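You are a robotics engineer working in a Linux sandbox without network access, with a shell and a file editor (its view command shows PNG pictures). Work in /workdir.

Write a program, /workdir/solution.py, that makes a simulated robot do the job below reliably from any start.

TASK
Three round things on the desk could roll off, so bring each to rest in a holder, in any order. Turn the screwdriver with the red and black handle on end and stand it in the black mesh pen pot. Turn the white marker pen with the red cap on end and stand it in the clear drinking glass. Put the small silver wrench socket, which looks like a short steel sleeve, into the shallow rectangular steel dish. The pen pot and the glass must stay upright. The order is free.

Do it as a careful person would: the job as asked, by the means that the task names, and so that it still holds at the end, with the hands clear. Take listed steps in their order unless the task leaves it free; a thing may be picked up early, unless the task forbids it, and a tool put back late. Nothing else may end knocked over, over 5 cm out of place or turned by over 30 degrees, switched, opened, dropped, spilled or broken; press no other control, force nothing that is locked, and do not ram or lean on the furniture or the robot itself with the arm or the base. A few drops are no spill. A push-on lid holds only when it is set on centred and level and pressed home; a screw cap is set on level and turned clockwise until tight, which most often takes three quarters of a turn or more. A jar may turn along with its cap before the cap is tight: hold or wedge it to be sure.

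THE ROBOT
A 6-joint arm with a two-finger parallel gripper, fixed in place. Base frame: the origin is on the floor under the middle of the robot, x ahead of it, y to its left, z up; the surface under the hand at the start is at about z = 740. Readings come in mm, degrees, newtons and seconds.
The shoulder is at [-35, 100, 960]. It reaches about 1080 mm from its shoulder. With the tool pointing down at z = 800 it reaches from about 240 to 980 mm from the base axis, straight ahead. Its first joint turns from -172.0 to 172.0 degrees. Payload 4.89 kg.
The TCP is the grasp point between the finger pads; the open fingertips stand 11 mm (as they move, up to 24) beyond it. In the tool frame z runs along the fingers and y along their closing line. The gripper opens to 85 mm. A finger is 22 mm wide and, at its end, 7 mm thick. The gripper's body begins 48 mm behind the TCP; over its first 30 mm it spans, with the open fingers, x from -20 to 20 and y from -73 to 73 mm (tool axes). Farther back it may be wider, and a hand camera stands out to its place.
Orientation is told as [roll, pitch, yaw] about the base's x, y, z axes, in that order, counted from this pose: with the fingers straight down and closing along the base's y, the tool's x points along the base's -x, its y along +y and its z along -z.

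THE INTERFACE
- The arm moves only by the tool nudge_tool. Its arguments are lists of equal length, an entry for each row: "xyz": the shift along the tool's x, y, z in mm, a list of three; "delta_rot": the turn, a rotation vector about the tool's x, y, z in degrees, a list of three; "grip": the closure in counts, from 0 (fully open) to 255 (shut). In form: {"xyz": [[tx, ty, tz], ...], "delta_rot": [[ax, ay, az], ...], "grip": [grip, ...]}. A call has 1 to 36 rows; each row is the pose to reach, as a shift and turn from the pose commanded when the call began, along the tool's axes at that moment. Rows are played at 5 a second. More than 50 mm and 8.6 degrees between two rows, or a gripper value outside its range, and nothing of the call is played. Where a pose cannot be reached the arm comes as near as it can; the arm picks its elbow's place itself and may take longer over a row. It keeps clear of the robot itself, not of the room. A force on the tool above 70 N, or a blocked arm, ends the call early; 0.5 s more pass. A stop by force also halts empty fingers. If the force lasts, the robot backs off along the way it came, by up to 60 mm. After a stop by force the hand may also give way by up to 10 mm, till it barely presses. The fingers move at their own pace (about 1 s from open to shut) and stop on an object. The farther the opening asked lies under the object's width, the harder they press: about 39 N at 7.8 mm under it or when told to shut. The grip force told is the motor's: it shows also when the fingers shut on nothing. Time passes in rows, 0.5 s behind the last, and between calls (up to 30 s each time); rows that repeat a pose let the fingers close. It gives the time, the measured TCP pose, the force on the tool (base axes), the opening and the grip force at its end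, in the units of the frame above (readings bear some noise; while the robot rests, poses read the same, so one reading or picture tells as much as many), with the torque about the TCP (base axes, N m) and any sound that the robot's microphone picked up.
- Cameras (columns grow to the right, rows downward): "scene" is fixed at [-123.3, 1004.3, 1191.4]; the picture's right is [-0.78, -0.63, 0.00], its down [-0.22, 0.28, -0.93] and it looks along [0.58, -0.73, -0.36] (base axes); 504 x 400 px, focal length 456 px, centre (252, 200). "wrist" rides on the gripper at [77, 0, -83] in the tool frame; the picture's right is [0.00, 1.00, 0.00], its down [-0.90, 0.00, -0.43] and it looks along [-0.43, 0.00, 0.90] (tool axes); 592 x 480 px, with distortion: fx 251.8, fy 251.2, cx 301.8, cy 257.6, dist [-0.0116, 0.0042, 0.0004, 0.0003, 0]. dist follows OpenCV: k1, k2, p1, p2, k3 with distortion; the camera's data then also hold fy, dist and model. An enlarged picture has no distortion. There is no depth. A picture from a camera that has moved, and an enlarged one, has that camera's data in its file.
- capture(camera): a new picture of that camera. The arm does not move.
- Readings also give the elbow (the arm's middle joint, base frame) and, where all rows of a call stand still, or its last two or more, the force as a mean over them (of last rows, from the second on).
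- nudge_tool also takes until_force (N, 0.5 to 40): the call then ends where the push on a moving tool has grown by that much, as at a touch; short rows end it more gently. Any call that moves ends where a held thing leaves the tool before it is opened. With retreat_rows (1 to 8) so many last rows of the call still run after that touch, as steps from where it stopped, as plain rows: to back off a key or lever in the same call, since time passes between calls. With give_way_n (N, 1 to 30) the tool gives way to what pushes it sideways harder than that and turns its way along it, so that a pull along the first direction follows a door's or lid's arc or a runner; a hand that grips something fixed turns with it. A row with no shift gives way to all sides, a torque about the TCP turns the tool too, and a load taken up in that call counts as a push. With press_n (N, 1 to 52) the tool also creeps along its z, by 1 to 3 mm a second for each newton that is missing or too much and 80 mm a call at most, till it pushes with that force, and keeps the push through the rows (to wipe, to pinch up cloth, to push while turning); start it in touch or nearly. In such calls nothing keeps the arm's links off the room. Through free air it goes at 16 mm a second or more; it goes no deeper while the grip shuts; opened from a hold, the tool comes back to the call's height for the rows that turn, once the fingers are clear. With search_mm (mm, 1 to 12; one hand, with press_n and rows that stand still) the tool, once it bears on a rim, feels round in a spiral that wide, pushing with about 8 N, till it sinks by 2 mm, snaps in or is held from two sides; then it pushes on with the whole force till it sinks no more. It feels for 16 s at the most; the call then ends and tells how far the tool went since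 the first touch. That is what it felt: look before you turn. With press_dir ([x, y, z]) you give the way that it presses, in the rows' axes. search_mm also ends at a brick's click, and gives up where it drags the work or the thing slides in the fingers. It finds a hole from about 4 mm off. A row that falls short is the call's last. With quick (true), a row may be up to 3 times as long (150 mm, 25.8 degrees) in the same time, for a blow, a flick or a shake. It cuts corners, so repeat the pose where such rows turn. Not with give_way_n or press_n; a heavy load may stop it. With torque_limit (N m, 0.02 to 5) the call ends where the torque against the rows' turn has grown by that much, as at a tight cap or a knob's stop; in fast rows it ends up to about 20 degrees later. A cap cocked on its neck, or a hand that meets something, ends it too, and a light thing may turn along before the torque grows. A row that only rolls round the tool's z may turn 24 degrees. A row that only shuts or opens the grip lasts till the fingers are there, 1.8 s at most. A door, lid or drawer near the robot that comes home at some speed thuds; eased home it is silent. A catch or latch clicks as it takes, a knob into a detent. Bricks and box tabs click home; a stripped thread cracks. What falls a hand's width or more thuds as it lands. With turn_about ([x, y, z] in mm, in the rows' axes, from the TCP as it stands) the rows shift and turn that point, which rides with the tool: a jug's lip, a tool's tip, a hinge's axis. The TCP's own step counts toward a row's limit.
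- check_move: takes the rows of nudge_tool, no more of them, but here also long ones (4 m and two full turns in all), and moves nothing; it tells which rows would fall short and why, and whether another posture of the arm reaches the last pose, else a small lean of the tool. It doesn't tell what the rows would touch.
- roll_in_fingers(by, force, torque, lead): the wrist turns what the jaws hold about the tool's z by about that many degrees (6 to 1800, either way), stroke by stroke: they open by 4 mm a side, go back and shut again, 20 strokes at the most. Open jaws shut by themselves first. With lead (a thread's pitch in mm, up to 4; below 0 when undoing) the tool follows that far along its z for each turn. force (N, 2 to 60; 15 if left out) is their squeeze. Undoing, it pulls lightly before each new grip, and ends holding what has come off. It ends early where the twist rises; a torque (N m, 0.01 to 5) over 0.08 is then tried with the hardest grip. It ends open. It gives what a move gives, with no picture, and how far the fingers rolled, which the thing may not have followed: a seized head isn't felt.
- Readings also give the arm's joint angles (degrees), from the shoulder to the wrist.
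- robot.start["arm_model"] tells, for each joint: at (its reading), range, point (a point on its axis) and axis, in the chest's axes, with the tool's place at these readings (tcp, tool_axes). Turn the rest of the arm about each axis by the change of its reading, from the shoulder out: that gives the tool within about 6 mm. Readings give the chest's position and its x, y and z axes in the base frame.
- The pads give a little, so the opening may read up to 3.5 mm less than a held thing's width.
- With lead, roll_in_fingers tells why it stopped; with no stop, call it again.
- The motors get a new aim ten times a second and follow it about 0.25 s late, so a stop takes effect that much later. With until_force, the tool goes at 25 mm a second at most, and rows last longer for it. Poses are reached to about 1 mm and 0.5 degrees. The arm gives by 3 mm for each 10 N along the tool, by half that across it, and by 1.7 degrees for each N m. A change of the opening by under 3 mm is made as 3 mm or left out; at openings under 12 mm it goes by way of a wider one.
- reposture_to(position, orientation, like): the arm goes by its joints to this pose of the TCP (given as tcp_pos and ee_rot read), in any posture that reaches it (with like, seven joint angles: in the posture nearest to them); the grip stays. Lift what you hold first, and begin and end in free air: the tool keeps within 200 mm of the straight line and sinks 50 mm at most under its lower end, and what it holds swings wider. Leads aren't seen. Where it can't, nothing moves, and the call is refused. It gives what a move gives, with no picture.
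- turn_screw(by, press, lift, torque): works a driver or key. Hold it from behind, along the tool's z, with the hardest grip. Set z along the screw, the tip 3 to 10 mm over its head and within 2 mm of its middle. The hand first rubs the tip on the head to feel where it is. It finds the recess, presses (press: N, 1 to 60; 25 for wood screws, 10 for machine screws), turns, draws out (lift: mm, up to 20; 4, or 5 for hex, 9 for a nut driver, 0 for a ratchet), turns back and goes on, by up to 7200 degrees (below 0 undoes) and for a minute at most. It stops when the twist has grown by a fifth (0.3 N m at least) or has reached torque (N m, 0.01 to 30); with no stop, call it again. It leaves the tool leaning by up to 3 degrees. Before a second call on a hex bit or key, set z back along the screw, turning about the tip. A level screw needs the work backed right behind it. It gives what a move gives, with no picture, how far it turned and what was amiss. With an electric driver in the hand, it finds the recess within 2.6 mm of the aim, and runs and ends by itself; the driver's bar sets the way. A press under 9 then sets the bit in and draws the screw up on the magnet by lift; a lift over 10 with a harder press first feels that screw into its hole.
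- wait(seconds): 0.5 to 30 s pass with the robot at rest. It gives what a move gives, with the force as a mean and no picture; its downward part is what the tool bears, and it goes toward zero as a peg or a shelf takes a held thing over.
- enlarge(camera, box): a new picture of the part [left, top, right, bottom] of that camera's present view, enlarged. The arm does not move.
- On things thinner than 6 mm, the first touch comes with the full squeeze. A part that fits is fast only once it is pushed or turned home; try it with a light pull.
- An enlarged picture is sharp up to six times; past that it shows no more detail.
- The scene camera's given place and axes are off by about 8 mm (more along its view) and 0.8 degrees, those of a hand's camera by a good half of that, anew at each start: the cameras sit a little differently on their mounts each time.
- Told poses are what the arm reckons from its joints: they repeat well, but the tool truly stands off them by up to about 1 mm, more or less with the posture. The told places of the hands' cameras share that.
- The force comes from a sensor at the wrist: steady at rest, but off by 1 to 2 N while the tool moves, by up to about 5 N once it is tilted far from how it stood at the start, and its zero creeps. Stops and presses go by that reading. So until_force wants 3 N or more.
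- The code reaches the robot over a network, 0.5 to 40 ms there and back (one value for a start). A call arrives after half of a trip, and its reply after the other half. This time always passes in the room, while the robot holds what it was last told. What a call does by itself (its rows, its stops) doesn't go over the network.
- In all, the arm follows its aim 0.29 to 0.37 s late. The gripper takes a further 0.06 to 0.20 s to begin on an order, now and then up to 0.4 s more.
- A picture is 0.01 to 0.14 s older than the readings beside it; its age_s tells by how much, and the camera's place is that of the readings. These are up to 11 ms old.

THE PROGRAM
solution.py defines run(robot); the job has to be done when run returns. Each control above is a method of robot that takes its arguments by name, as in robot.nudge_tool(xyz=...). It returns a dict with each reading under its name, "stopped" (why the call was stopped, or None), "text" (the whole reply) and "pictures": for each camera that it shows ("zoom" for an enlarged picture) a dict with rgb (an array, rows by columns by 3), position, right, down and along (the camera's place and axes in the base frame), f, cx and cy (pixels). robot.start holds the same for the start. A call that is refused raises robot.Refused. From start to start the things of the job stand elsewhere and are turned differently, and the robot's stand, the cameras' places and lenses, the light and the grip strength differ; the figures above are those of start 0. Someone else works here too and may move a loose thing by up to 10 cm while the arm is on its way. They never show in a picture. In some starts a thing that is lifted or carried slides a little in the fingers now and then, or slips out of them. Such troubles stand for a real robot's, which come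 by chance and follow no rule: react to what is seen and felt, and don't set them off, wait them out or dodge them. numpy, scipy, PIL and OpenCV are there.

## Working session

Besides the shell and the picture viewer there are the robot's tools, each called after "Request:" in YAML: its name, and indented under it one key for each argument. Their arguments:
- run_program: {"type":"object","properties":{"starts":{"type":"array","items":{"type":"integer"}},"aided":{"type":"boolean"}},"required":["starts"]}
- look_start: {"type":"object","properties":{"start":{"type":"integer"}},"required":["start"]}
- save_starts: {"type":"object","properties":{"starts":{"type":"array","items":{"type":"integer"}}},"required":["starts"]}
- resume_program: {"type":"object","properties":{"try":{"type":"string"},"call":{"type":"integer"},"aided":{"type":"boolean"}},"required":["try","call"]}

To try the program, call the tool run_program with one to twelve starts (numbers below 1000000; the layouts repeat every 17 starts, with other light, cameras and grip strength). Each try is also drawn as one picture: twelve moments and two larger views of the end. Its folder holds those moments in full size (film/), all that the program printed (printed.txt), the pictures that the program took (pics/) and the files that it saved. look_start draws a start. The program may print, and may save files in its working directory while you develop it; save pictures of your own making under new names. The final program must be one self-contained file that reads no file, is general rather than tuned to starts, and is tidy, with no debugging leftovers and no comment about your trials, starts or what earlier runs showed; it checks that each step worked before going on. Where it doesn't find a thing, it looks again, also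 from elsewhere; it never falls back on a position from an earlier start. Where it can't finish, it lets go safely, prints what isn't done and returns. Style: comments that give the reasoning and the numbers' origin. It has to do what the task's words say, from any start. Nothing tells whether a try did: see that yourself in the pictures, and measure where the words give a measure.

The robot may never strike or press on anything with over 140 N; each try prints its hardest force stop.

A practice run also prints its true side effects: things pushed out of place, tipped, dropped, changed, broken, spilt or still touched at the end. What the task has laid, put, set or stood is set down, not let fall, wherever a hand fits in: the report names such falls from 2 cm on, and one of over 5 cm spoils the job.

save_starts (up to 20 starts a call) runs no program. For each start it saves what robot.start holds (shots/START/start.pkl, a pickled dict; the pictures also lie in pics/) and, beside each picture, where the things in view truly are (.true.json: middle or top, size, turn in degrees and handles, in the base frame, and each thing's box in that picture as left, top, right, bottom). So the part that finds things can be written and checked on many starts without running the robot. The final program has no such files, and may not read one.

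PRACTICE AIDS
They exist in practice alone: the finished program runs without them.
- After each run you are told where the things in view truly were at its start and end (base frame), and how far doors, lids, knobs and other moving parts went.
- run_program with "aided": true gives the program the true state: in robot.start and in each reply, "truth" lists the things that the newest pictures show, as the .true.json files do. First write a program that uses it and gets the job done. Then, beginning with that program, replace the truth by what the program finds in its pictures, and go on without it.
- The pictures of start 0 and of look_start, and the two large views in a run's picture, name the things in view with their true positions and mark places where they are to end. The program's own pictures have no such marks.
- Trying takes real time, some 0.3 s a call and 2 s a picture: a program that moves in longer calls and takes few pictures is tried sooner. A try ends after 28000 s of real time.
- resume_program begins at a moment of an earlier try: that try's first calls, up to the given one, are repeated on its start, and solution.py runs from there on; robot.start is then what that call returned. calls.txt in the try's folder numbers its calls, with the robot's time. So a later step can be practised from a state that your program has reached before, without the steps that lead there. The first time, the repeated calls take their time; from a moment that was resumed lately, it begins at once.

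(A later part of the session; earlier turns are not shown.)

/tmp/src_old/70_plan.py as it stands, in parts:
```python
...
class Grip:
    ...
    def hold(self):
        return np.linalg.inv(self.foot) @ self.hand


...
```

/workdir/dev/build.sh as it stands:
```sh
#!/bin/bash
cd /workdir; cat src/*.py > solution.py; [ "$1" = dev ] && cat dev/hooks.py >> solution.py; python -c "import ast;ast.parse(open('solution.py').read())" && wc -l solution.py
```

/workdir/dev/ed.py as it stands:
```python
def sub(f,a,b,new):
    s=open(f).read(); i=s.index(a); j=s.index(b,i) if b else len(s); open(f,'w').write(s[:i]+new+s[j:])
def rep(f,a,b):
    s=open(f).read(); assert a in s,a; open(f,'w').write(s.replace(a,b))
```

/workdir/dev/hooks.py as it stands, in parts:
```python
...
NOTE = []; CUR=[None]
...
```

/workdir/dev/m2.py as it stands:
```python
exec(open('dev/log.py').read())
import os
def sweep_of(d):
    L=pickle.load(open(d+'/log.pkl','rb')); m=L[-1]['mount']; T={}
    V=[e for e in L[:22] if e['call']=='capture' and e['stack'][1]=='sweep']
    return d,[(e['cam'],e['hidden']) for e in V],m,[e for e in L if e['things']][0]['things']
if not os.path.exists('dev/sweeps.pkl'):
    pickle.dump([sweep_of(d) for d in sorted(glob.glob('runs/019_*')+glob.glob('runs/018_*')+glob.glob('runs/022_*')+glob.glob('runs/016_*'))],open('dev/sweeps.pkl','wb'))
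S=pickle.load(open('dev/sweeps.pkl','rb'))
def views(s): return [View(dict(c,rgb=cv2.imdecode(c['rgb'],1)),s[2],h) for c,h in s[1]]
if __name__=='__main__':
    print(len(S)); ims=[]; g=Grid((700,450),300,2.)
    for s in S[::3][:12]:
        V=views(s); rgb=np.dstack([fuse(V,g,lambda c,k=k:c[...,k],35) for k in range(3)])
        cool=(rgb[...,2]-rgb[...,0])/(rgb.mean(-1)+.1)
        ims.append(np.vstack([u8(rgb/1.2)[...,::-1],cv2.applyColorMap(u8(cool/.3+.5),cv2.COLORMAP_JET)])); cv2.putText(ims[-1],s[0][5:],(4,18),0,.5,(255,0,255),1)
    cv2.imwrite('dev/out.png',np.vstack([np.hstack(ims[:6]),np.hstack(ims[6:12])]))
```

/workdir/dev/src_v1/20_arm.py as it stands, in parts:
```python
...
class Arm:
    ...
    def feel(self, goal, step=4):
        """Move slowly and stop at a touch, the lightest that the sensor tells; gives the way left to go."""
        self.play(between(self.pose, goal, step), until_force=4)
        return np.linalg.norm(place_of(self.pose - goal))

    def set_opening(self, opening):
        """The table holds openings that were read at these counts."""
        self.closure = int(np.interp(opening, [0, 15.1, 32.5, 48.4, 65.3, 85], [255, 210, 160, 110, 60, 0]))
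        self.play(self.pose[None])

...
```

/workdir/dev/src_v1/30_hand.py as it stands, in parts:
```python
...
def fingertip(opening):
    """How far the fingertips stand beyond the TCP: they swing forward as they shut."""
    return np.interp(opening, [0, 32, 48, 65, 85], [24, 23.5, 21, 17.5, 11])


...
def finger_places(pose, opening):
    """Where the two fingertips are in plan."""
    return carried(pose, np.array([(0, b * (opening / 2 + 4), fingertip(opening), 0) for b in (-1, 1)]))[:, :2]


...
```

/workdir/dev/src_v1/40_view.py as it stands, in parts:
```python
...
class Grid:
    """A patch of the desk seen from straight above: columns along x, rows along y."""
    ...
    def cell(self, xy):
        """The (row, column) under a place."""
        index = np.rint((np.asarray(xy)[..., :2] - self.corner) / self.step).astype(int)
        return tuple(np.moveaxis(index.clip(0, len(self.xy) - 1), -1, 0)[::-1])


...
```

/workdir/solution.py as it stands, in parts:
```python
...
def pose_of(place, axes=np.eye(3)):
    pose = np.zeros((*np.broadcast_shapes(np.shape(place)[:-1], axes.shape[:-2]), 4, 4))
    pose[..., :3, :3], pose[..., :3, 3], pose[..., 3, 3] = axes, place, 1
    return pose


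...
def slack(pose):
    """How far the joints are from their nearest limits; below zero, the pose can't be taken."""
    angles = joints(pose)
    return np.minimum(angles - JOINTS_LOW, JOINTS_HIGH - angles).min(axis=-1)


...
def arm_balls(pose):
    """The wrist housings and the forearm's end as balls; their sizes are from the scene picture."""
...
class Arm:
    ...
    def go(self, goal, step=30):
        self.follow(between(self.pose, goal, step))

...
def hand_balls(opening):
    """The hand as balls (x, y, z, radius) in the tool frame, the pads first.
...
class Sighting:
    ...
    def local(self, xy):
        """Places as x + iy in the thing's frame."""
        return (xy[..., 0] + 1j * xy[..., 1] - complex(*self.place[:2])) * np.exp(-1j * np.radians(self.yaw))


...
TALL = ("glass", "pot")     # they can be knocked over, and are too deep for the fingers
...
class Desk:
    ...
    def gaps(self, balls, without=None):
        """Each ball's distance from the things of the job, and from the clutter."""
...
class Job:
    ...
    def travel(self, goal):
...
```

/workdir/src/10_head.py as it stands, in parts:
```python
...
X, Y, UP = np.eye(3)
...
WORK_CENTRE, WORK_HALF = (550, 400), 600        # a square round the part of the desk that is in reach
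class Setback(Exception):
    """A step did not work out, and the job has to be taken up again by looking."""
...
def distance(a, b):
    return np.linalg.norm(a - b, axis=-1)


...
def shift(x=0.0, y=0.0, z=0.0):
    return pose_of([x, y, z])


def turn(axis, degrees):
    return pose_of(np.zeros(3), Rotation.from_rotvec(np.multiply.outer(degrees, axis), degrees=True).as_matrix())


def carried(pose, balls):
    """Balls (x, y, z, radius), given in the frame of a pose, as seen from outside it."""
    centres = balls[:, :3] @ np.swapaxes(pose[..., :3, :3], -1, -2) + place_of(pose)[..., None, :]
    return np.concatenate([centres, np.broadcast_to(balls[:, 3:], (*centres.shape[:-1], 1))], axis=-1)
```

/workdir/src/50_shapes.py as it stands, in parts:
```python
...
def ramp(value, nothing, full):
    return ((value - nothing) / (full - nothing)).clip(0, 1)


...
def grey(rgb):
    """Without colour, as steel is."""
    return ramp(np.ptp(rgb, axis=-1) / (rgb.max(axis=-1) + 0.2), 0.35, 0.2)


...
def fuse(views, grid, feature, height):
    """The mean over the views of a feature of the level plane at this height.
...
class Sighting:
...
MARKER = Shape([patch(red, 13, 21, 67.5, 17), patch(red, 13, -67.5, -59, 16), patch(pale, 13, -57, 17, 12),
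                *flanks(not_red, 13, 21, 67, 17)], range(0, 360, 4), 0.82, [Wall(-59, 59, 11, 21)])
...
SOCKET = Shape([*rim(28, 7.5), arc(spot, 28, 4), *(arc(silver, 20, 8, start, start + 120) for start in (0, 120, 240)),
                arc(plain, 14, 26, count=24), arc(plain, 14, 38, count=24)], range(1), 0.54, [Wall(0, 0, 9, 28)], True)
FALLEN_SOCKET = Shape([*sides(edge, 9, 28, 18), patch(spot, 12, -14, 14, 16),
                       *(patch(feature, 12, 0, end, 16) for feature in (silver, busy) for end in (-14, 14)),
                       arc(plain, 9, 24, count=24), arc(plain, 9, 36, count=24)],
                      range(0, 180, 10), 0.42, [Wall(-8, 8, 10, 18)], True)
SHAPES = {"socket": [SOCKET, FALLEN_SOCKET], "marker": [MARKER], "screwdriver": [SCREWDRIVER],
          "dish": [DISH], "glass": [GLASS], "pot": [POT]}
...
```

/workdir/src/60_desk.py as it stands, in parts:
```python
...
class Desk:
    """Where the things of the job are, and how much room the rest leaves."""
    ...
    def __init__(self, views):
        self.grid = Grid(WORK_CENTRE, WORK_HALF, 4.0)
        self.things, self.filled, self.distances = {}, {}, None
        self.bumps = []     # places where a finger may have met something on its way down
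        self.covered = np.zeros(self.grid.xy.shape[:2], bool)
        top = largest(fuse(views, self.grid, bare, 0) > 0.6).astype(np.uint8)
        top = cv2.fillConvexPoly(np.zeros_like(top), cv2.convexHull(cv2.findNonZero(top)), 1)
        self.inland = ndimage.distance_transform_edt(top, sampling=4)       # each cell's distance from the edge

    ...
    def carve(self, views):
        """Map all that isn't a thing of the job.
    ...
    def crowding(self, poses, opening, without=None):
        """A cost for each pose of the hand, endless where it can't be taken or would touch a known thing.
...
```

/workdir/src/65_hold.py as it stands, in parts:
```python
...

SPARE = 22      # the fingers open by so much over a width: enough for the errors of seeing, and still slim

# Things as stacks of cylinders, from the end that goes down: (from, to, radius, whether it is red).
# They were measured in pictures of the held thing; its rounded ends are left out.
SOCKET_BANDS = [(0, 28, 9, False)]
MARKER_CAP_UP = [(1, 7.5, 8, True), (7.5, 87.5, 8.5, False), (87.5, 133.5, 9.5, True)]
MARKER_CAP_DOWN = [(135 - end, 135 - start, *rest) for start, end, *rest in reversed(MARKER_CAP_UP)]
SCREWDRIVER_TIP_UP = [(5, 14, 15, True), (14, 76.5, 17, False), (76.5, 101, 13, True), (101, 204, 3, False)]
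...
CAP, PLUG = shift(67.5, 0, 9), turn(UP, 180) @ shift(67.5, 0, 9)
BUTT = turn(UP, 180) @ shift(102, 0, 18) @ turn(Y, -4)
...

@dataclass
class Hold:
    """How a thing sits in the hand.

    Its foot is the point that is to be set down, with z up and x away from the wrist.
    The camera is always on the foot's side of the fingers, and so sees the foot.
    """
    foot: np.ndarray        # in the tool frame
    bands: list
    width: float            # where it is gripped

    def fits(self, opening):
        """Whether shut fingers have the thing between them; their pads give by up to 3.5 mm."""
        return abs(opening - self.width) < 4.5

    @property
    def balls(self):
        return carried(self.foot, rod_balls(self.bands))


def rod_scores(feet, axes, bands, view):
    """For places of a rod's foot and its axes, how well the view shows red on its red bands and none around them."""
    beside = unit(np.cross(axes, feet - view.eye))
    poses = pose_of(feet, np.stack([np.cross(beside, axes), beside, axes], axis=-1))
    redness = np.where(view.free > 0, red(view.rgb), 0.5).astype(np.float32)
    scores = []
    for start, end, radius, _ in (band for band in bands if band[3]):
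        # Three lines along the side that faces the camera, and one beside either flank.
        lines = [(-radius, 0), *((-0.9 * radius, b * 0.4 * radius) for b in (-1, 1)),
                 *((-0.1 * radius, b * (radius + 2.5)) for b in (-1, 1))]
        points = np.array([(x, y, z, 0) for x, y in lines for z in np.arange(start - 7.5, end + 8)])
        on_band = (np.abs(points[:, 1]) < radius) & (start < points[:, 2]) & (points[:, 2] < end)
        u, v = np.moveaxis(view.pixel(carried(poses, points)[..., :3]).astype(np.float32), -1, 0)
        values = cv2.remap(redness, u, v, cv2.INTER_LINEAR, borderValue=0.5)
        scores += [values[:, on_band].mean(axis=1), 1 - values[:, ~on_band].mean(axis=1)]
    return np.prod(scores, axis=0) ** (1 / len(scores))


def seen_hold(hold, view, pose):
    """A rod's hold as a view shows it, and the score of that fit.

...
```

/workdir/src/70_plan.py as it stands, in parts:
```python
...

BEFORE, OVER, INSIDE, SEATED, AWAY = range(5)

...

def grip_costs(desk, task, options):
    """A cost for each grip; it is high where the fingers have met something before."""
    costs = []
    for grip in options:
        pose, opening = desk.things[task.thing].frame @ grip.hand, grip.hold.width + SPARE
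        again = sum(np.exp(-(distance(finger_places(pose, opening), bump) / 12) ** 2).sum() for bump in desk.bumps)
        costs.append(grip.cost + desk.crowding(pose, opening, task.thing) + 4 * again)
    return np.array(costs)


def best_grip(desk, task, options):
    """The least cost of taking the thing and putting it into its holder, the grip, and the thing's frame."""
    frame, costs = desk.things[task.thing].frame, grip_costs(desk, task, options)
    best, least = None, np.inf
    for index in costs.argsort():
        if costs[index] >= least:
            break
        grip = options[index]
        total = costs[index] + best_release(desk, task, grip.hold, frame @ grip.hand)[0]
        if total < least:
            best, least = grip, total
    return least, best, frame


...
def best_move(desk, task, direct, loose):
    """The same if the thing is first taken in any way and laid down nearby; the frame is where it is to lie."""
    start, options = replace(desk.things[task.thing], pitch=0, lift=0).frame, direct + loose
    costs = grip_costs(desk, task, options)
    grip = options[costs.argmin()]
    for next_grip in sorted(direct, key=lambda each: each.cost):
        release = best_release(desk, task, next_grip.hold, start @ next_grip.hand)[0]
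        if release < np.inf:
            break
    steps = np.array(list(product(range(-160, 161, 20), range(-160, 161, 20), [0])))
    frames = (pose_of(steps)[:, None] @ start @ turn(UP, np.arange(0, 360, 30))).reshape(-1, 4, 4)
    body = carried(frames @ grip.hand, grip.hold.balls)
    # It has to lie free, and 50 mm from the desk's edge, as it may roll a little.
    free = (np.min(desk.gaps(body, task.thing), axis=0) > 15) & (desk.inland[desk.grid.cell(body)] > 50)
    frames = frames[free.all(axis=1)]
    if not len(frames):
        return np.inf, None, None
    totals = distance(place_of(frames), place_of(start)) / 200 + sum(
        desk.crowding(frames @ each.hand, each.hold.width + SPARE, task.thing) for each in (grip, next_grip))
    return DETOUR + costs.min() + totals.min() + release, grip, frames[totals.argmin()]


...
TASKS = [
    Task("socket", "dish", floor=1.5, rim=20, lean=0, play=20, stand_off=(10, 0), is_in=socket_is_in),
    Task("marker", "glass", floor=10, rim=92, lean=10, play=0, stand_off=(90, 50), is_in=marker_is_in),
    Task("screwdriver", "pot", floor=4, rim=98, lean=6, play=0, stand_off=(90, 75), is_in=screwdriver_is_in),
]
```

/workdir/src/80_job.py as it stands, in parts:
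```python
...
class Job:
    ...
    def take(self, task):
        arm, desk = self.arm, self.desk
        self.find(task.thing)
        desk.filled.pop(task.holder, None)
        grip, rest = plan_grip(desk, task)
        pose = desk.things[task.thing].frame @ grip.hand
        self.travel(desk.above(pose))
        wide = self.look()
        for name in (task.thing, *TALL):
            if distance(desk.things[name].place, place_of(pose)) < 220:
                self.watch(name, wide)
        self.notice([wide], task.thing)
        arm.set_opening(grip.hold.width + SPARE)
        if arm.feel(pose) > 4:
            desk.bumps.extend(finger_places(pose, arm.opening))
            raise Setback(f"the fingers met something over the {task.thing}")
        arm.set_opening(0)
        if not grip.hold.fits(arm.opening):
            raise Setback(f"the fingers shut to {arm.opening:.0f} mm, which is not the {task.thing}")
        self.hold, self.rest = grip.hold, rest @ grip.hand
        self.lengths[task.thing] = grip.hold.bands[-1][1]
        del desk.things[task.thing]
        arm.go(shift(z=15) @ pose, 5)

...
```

View /workdir/dev/out.png

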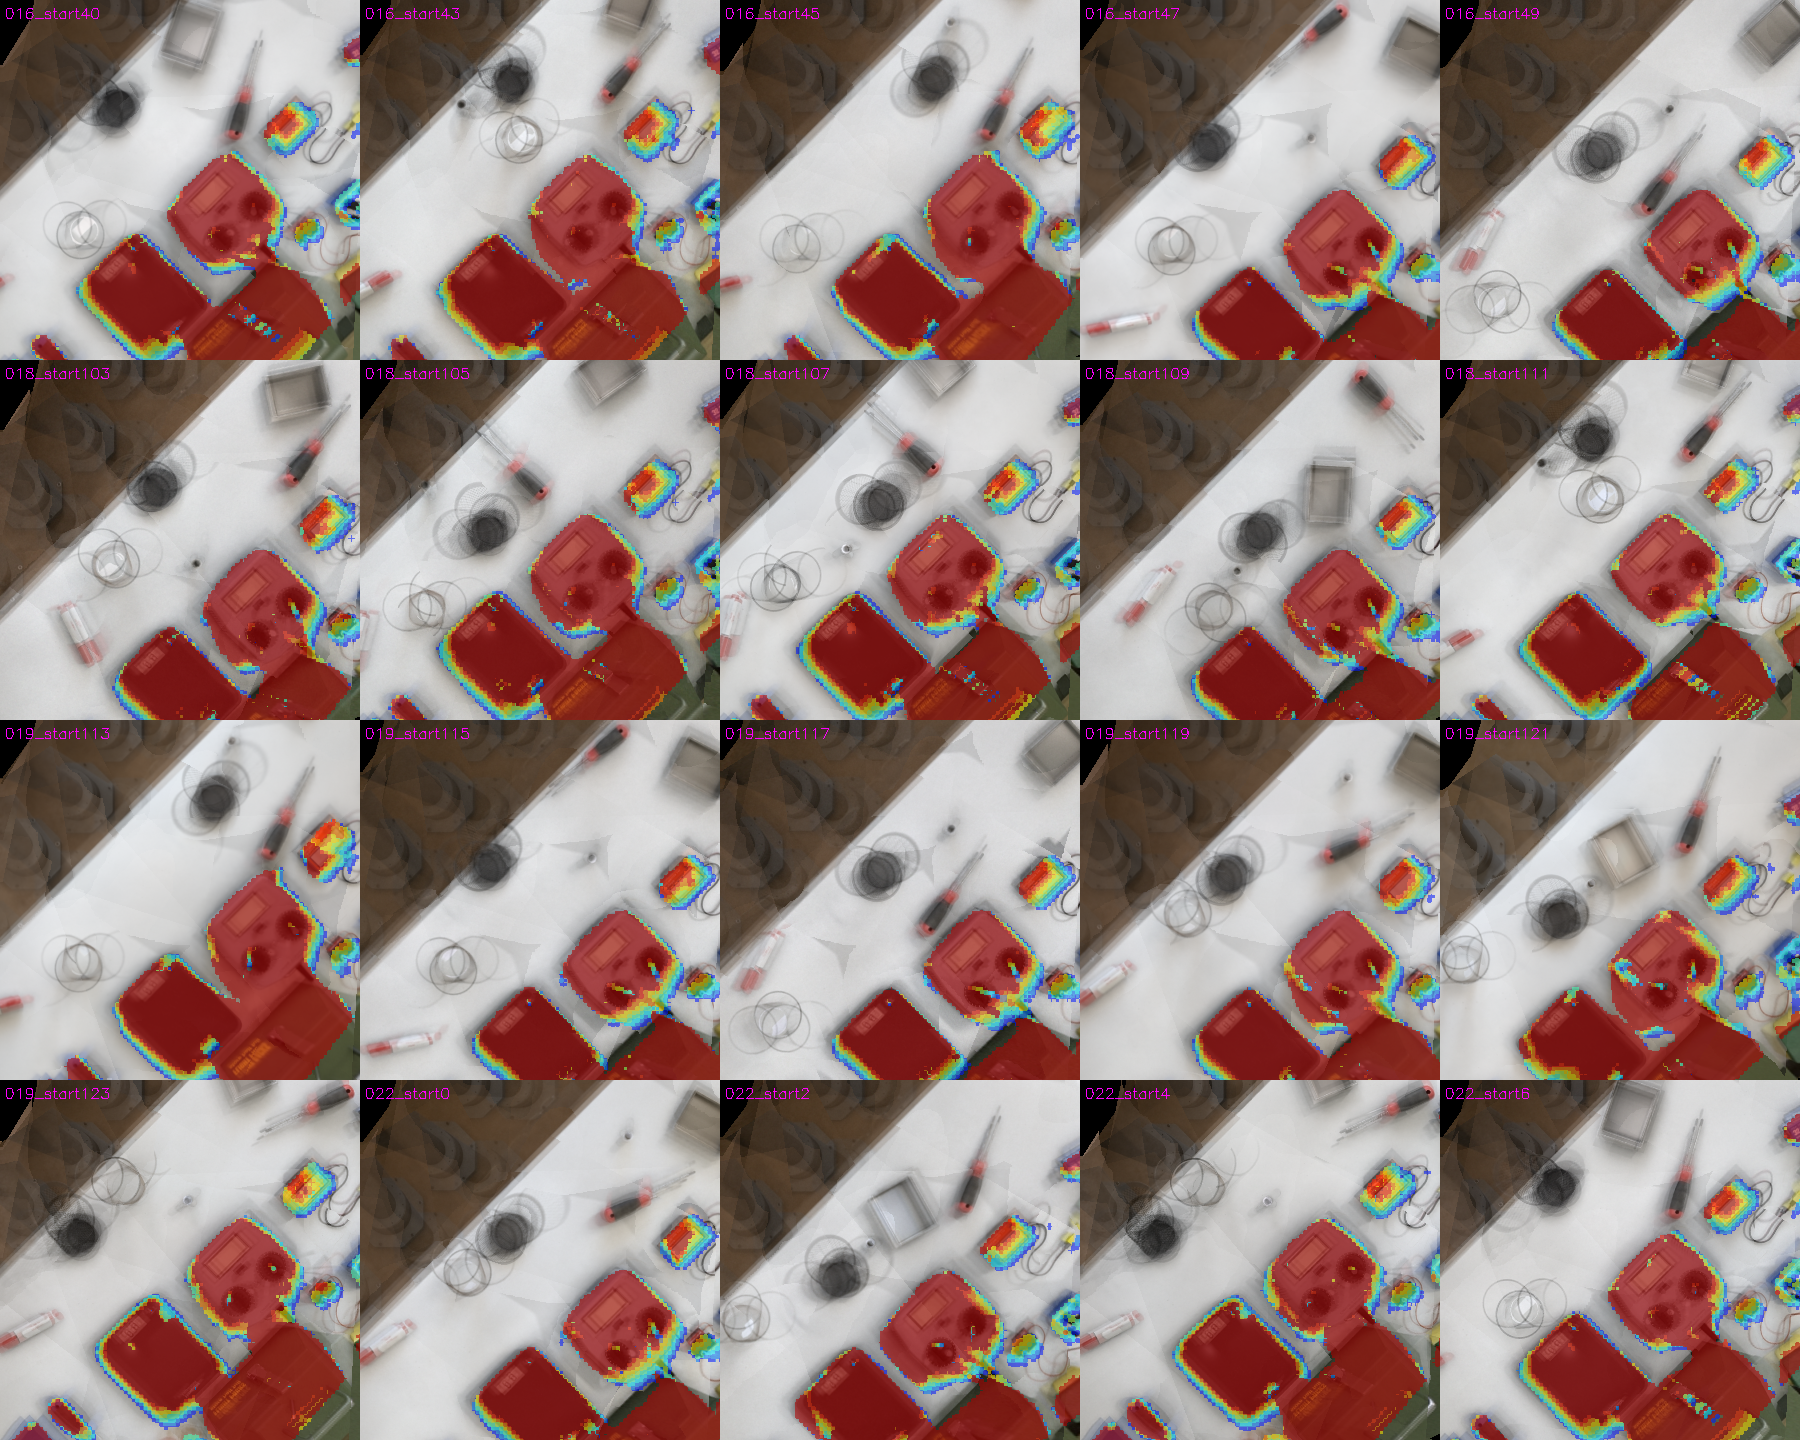

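```bash
cd /workdir; python - <<'E'
exec(open('dev/ed.py').read())
f='src/70_plan.py'
sub(f,'@dataclass\nclass Grip:','BEFORE, OVER',
'''@dataclass
class Grip:
    hand: np.ndarray        # in the thing's frame
    hold: Hold
    opening: float          # on the way down
    cost: float


# How much the fingers open over a width, and what that costs. The first covers all errors of seeing.
# The second covers the usual 2 mm, and is for a thing that has come to lie close to another.
SPARE = 22
SPARES = {SPARE: 0, 10: 2.5}


def hand_over(site, pitch, width, opening, height):
    """The hand pitched about its closing line over a site, with its lowest corner at this height.

    Also gives how far that corner then reaches past the site.
    """
    tip = fingertip(width)
    hand = turn(Y, 180 - pitch) @ turn(UP, 180) @ shift(4 * np.sign(pitch), 0, 5 - tip)
    corners = np.array([(x, y * (opening / 2 + 7), tip, 0) for x in (-11, 11) for y in (-1, 1)])
    sink = (carried(site @ hand, corners)[:, 2].min() - height) / site[2, 2]
    return site @ shift(z=-sink) @ hand, sink - carried(hand, corners)[:, 2].min()


def socket_grips(yaws, height, lowest, width=18, cost=0):
    """Grips from above, about this height and with the fingertips no lower than that.

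    A pitch gains reach. The pads are wider than the socket, so beside a wall they have to be off its middle.
    """
    for yaw, pitch, off, spare in product(yaws, range(-60, 61, 10), (0, -5, 5), SPARES):
        foot = turn(UP, yaw)
        hand, _ = hand_over(foot @ shift(off, 0, height), pitch, width, width + spare, lowest)
        yield Grip(hand, Hold(np.linalg.inv(hand) @ foot, SOCKET_BANDS, width), width + spare,
                   cost + (pitch / 25) ** 2 + (off / 4) ** 2 + SPARES[spare])


def rod_grips(axis, bands, reach, width, pitches=range(0, 45, 5), best=30, leans=range(-15, 16, 5), cost=0):
    """Grips on a lying rod, this far from its foot; axis is a frame at the foot, with x leading out of it.

    Pitched toward the foot now, the hand will still point downward when the rod
    stands on end, which keeps the wrist up off the desk.
    """
    for pitch, lean, spare in product(pitches, leans, SPARES):
        along = axis @ turn(X, lean)
        hand, bite = hand_over(along @ shift(-reach), pitch, width, width + spare, 1.5)
        if bite > 4.5:      # past the rod's axis, by more than the pads' rounded corners
            foot = np.linalg.inv(hand) @ along @ turn(X, 180) @ turn(Y, -90)
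            yield Grip(hand, Hold(foot, bands, width), width + spare,
                       cost + ((pitch - best) / 20) ** 2 + abs(lean) / 10 + SPARES[spare])


def loose_grips(axis, bands, middle, sites):
    """Any grips at these sites (reach, width) of a rod, the better the nearer to the middle of its weight."""
    return [grip for reach, width in sites for grip in rod_grips(
        axis, bands, reach, width, range(-40, 41, 20), 0, range(-40, 41, 10), ((reach - middle) / 60) ** 2)]


def grips(shape):
    """The grips with which a thing of this shape can go into its holder, and those that only serve to move it."""
    if shape is SOCKET:
        return [*socket_grips(range(0, 360, 20), 18, 8)], []
    if shape is FALLEN_SOCKET:
        # By its sides or by its ends. Taken askew, it turns in line as the fingers shut.
        return [grip for skew in (0, -20, 20) for yaw, width in ((0, 18), (90, 28))
                for grip in socket_grips((yaw + skew, yaw + skew + 180), 9, 1.5, width, abs(skew) / 10)], []
    if shape is MARKER:
        # Far from the foot, as the fingers have to stay over the glass; either end may go down.
        return ([*rod_grips(CAP, MARKER_CAP_DOWN, 115, 18), *rod_grips(PLUG, MARKER_CAP_UP, 115, 18)],
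                loose_grips(CAP, MARKER_CAP_DOWN, 67, [(reach, 18) for reach in (8, 35, 67, 100, 127)]))
    # The heavy handle goes down: on its tip, the screwdriver would hang over the rim of the
    # light pot. So it is held by the shaft, close to the handle.
    return ([*rod_grips(BUTT, SCREWDRIVER_TIP_UP, 123, 6)],
            loose_grips(BUTT, SCREWDRIVER_TIP_UP, 60, [(30, 33), (52, 33), (123, 6), (150, 6), (175, 6)]))


''')
sub(f,'def grip_costs(','def best_grip(','''def grip_costs(desk, task, options):
    """A cost for each grip; it is high where the fingers have failed before."""
    poses = desk.things[task.thing].frame @ np.array([grip.hand for grip in options])
    costs, openings = np.array([(grip.cost, grip.opening) for grip in options]).T
    for opening in set(openings):
        alike = openings == opening
        costs[alike] += desk.crowding(poses[alike], opening, task.thing)
        for place in desk.failed:
            costs[alike] += 4 * np.exp(-(distance(finger_places(poses[alike], opening), place) / 12) ** 2).sum(axis=1)
    return costs


''')
rep(f,'desk.crowding(frames @ each.hand, each.hold.width + SPARE, task.thing)','desk.crowding(frames @ each.hand, each.hold.width + SPARE, task.thing)')
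rep('src/30_hand.py','''    return carried(pose, np.array([(0, b * (opening / 2 + 4), fingertip(opening), 0) for b in (-1, 1)]))[:, :2]''','''    return carried(pose, np.array([(0, b * (opening / 2 + 4), fingertip(opening), 0) for b in (-1, 1)]))[..., :2]''')
rep('src/60_desk.py','''        self.bumps = []     # places where a finger may have met something on its way down''','''        self.failed = []        # where the fingertips were to be in grips that failed''')
rep('src/65_hold.py','''SPARE = 22      # the fingers open by so much over a width: enough for the errors of seeing, and still slim

''','')
f='src/80_job.py'
sub(f,'''        arm.set_opening(grip.hold.width + SPARE)
''','''        self.hold, self.rest = grip.hold''','''        arm.set_opening(grip.opening)
        down = arm.feel(pose) <= 4
        if down:
            arm.set_opening(0)
        if not (down and grip.hold.fits(arm.opening)):
            desk.failed.extend(finger_places(pose, grip.opening))
            raise Setback(f"the fingers shut to {arm.opening:.0f} mm, which is not the {task.thing}" if down
                          else f"the fingers met something over the {task.thing}")
''')
E
cat > dev/m4.py <<'E'
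exec(open('dev/m2.py').read().split("if __name__")[0])
from multiprocessing import Pool
def old_bare(rgb): return ramp(rgb.min(axis=-1), 0.62, 0.76) * grey(rgb)
new_bare=bare
def one(s):
    global bare
    cv2.setNumThreads(1); V=views(s); out=[]
    for bare in (old_bare,new_bare):
        desk=Desk(V)
        for n,(p,y,sc) in s[3].items(): desk.things[n]=Sighting(SHAPES[n][0],p,y,sc)
        desk.carve(V); out.append(desk)
    a,b=out; near=(a.inland>12)&(a.inland<260)&(distance(a.grid.xy,np.array([550,400]))<450)
    lab,n=ndimage.label((b.distances[...,0]==0)&near); sizes=sorted(np.bincount(lab.ravel())[1:],reverse=True)
    costs=[]
    for t in TASKS:
        t0=time.time(); c=[best_grip(k,t,grips(SHAPES[t.thing][0])[0]) for k in (a,b)]
        costs.append(f"{t.thing[:3]} {c[0][0]:.1f}>{c[1][0]:.1f} o{c[1][1].opening if c[1][1] else 0} {(time.time()-t0)/2:.1f}s")
    return f"{s[0][5:]} inland {np.abs(a.inland-b.inland)[near].max():.0f} pieces {len(sizes)} "+' '.join(costs),(s[0],b.distances,b.inland,b.covered,s[3])
R=Pool(2).map(one,S); print('\n'.join(r[0] for r in R)); pickle.dump([r[1] for r in R],open('dev/desks.pkl','wb'))
E
time python dev/m4.py
```

```text
016_start40 inland 3 pieces 9 soc 1.1>1.1 o40 0.7s mar 1.6>1.6 o40 0.3s scr 1.9>1.9 o28 0.1s
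016_start42 inland 3 pieces 6 soc 1.1>1.1 o40 0.7s mar 1.8>1.8 o40 0.2s scr 1.8>1.8 o28 0.1s
016_start43 inland 3 pieces 6 soc 1.2>1.2 o40 0.4s mar 1.7>1.7 o40 0.3s scr 3.0>3.0 o28 0.2s
016_start44 inland 3 pieces 5 soc 1.1>1.1 o40 0.6s mar 1.7>1.7 o40 0.3s scr 1.9>1.9 o28 0.1s
016_start45 inland 3 pieces 6 soc 1.2>1.3 o40 0.6s mar 1.8>1.8 o40 0.3s scr 1.8>1.8 o28 0.2s
016_start46 inland 9 pieces 6 soc 0.9>0.9 o40 0.6s mar 1.6>1.6 o40 0.2s scr 2.0>2.1 o28 0.2s
016_start47 inland 0 pieces 3 soc 1.2>1.2 o40 0.4s mar 1.7>1.7 o40 0.3s scr 1.9>1.9 o28 0.1s
016_start48 inland 6 pieces 10 soc 1.2>1.4 o40 0.4s mar 1.7>1.7 o40 0.3s scr 3.1>3.2 o28 0.1s
016_start49 inland 3 pieces 3 soc 1.0>1.0 o40 0.6s mar 1.8>1.8 o40 0.2s scr 1.9>1.9 o28 0.2s
016_start50 inland 98 pieces 5 soc 0.9>0.9 o40 0.5s mar 1.8>1.8 o40 0.3s scr 2.1>2.1 o28 0.1s
018_start103 inland 3 pieces 12 soc 1.0>1.1 o40 0.6s mar 2.3>2.5 o40 0.2s scr 4.3>4.3 o28 0.1s
018_start104 inland 3 pieces 10 soc 1.0>1.0 o40 0.2s mar 1.7>1.7 o40 0.3s scr 2.1>2.1 o28 0.2s
018_start105 inland 17 pieces 8 soc 1.2>1.2 o40 0.7s mar 1.6>1.6 o40 0.3s scr 2.2>2.2 o28 0.2s
018_start106 inland 3 pieces 11 soc 1.2>1.2 o40 0.6s mar 1.8>1.8 o40 0.3s scr 2.2>2.2 o28 0.1s
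018_start107 inland 0 pieces 5 soc 1.6>1.6 o40 0.5s mar 1.8>1.8 o40 0.2s scr 1.9>1.9 o28 0.1s
018_start108 inland 3 pieces 7 soc 1.1>1.1 o40 0.7s mar 1.6>1.6 o40 0.3s scr 1.9>1.9 o28 0.2s
018_start109 inland 3 pieces 2 soc 1.6>1.6 o40 0.2s mar 1.7>1.7 o40 0.3s scr 4.2>4.2 o28 0.1s
018_start110 inland 3 pieces 8 soc 1.1>1.1 o40 0.7s mar 1.8>1.8 o40 0.2s scr 1.8>1.8 o28 0.2s
018_start111 inland 3 pieces 10 soc 1.2>1.2 o40 0.4s mar 1.7>1.7 o40 0.3s scr 2.9>2.9 o28 0.1s
018_start112 inland 3 pieces 7 soc 1.1>1.1 o40 0.6s mar 1.7>1.7 o40 0.3s scr 1.9>1.9 o28 0.1s
019_start113 inland 3 pieces 5 soc 1.3>1.3 o40 0.5s mar 1.8>1.8 o40 0.3s scr 1.8>1.8 o28 0.1s
019_start114 inland 1 pieces 6 soc 0.9>0.9 o40 0.7s mar 1.6>1.6 o40 0.3s scr 2.0>2.1 o28 0.2s
019_start115 inland 3 pieces 4 soc 1.2>1.2 o40 0.4s mar 1.7>1.7 o40 0.3s scr 1.9>1.9 o28 0.2s
019_start116 inland 3 pieces 3 soc 1.2>1.2 o40 0.6s mar 1.7>1.7 o40 0.3s scr 3.1>3.1 o28 0.1s
019_start117 inland 3 pieces 7 soc 1.0>1.0 o40 0.5s mar 1.8>1.8 o40 0.2s scr 1.9>1.9 o28 0.2s
019_start118 inland 3 pieces 7 soc 0.9>0.9 o40 0.5s mar 1.8>1.8 o40 0.2s scr 2.0>2.2 o28 0.1s
019_start119 inland 3 pieces 2 soc 1.1>1.1 o40 0.4s mar 1.8>1.8 o40 0.3s scr 4.1>4.2 o28 0.1s
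019_start120 inland 0 pieces 2 soc 1.0>1.1 o40 0.6s mar 2.3>2.5 o40 0.2s scr 4.2>4.2 o28 0.1s
019_start121 inland 3 pieces 6 soc 1.0>1.0 o40 0.2s mar 1.7>1.7 o40 0.3s scr 2.1>2.1 o28 0.2s
019_start122 inland 3 pieces 6 soc 1.2>1.2 o40 0.7s mar 1.7>1.7 o40 0.3s scr 2.2>2.2 o28 0.2s
019_start123 inland 28 pieces 7 soc 1.2>1.2 o40 0.6s mar 1.8>1.8 o40 0.3s scr 2.1>2.1 o28 0.1s
019_start124 inland 63 pieces 7 soc 1.6>1.6 o40 0.5s mar 1.8>1.8 o40 0.2s scr 1.9>1.9 o28 0.1s
022_start0 inland 3 pieces 5 soc 1.1>1.1 o40 0.3s mar 1.8>1.8 o40 0.3s scr 4.1>4.2 o28 0.1s
022_start1 inland 0 pieces 6 soc 1.1>1.2 o40 0.6s mar 2.4>2.5 o40 0.2s scr 4.4>4.4 o28 0.1s
022_start2 inland 3 pieces 4 soc 1.0>1.0 o40 0.2s mar 1.7>1.7 o40 0.3s scr 2.1>2.1 o28 0.2s
022_start3 inland 3 pieces 4 soc 1.2>1.2 o40 0.6s mar 1.6>1.6 o40 0.3s scr 2.2>2.2 o28 0.2s
022_start4 inland 74 pieces 6 soc 1.2>1.2 o40 0.6s mar 1.8>1.8 o40 0.3s scr 2.1>2.1 o28 0.1s
022_start5 inland 6 pieces 5 soc 1.5>1.6 o40 0.5s mar 1.8>1.8 o40 0.2s scr 1.9>1.9 o28 0.1s
022_start6 inland 3 pieces 8 soc 1.1>1.1 o40 0.7s mar 1.6>1.6 o40 0.3s scr 1.9>1.9 o28 0.1s
022_start7 inland 3 pieces 7 soc 1.6>1.6 o40 0.2s mar 1.7>1.7 o40 0.2s scr 4.3>4.3 o28 0.1s
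real	2m18.900s
user	4m25.133s
sys	0m6.319s
```

```bash
cd /workdir; cat > dev/m3.py <<'E'
exec(open('dev/m2.py').read().split("if __name__")[0])
from multiprocessing import Pool
def one(s):
    cv2.setNumThreads(1); V=views(s); desk=Desk(V)
    for n,(p,y,sc) in s[3].items(): desk.things[n]=Sighting(SHAPES[n][0],p,y,sc)
    desk.carve(V)
    g=Grid(WORK_CENTRE,600,2.5); rgb=np.dstack([fuse(V,g,lambda c,k=k:c[...,k],5) for k in range(3)])
    h=((desk.distances==0).sum(-1)*4.)[desk.grid.cell(g.xy)]; inl=desk.inland[desk.grid.cell(g.xy)]
    im=u8(rgb/1.2)[...,::-1].copy(); col=cv2.applyColorMap(u8(h/80),cv2.COLORMAP_JET); im[h>0]=(im*.45+col*.55).astype(np.uint8)[h>0]
    im[(inl>0)&(inl<5)]=(0,255,0)
    cv2.putText(im,s[0][5:],(4,18),0,.5,(255,0,255),1); return im[:480,:480]
ims=Pool(2).map(one,[s for s in S if s[0][5:] in sys.argv[1:]])
cv2.imwrite('dev/out.png',np.vstack([np.hstack(ims[i:i+3]) for i in range(0,6,3)]))
E
time python dev/m3.py 016_start50 019_start124 022_start4 019_start123 018_start105 018_start103
```

```text
real	0m10.683s
user	0m19.621s
sys	0m0.967s
```

View /workdir/dev/out.png

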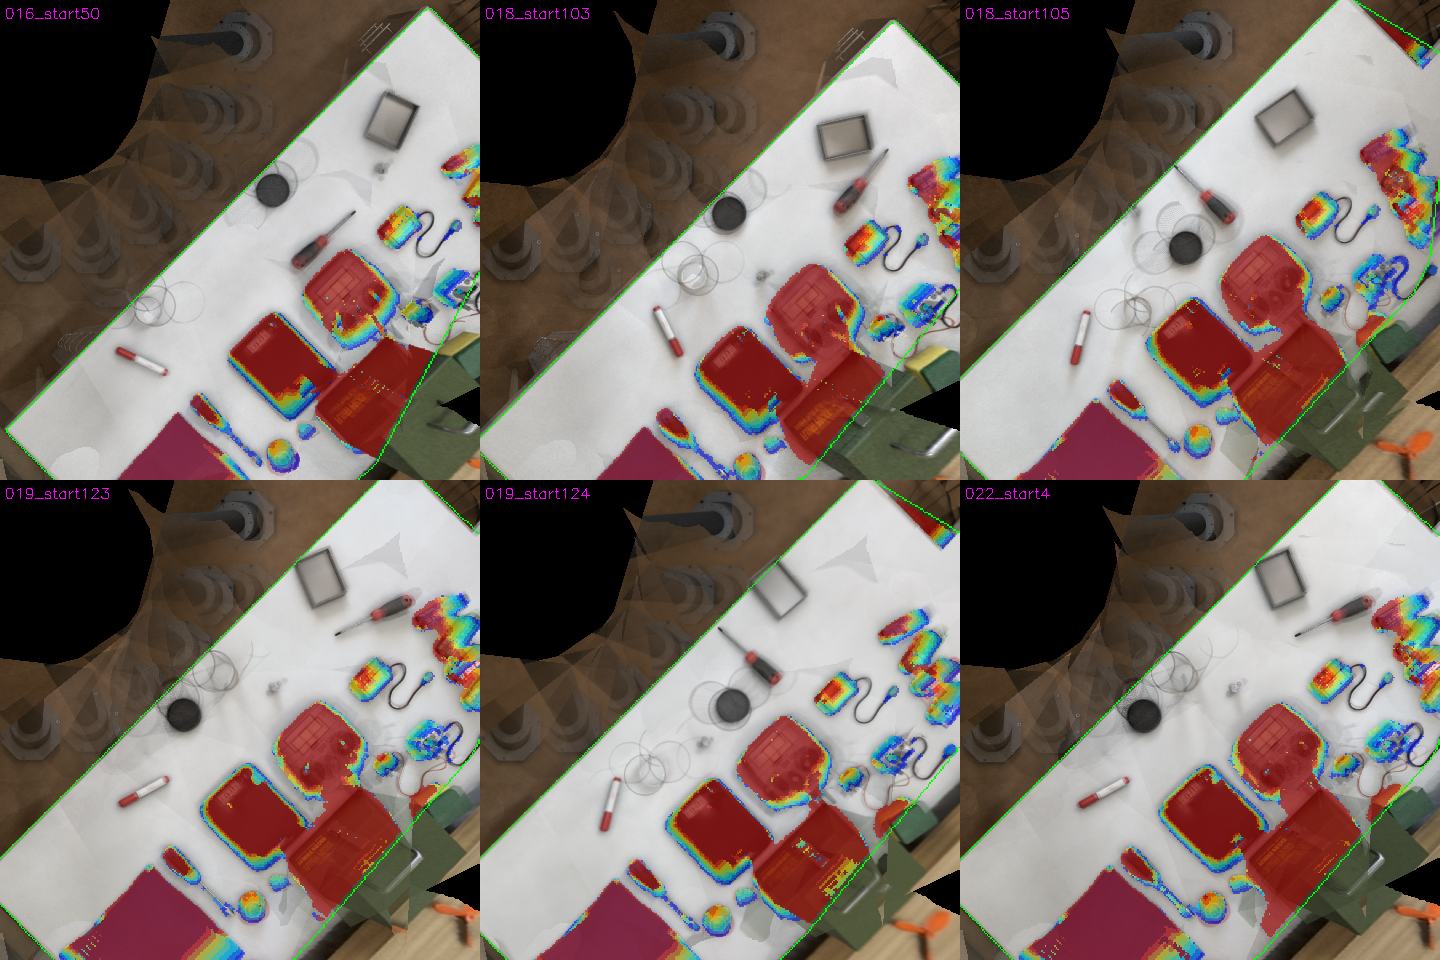

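```bash
cd /workdir; cat > dev/hard.py <<'E'


# dev: leave the load against or partly on something, twice for each thing
_put = Job.put; _left = {}; _rng = np.random.default_rng()
def _hard(self, task):
    if not _left.setdefault(task.thing, 2): return _put(self, task)
    _left[task.thing] -= 1
    desk = self.desk; body = carried(self.rest, self.hold.balls); mid = np.r_[body[:, :2].mean(0), 0]
    n = 6000; on_top = task.thing != 'socket' and _rng.random() < .4
    xy = mid + np.c_[_rng.uniform(-300, 300, (n, 2)), np.zeros(n)]
    P = pose_of(xy) @ turn(UP, _rng.uniform(0, 360, n)) @ pose_of(-mid) @ self.rest
    B = carried(P, self.hold.balls); known, clutter = desk.gaps(B, task.thing); g = np.minimum(known, clutter)
    tall = np.min([distance(B[..., :2], desk.things[h].place[:2]) - B[..., 3] - 40 for h in TALL], axis=(0, 2))
    dish = desk.things['dish'].local(B.mean(1)); inl = desk.inland[desk.grid.cell(B)]
    ok = (tall > 2) & (inl.min(1) > 45) & (inl.max(1) < 260) & (slack(P) > 8) & ~((abs(dish.real) < 60) & (abs(dish.imag) < 45))
    ok &= ((g < 0).mean(1) > .2) & ((g < 0).mean(1) < .5) if on_top else (g.min(1) > -3) & (g.min(1) < 6)
    ks = np.flatnonzero(ok)
    if not on_top: ks = ks[np.argsort(g[ks].mean(1))][:max(8, len(ks) // 3)]; _rng.shuffle(ks)
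    for k in ks[:40]:
        for h in range(3, 100, 5):
            goal = shift(z=h) @ P[k]
            hb = np.concatenate([carried(goal, hand_balls(self.arm.opening + 8)), arm_balls(goal)])
            if np.min(desk.gaps(hb)) > 2 and np.min(desk.gaps(carried(goal, self.hold.balls))) > -3: break
        else: continue
        if h > 20 and not on_top and k != ks[:40][-1] and _rng.random() < .8: continue
        try: self.travel(shift(z=max(0, 110 - h)) @ goal)
        except Setback as x:
            if 'no clear' in str(x): continue
            raise
        self.arm.feel(goal)
        self.arm.set_opening(self.arm.opening + 8); self.arm.go(shift(z=60) @ self.arm.pose); self.arm.set_opening(0)
        NOTE.append(f'[{self.robot.n}] !DROP {task.thing} top={on_top} h={h} g={g[k].min():.0f}')
        raise Setback('drop')
    return _put(self, task)
Job.put = _hard
E
dev/build.sh dev; cat dev/hard.py >> solution.py
```

```text
1550 solution.py
```

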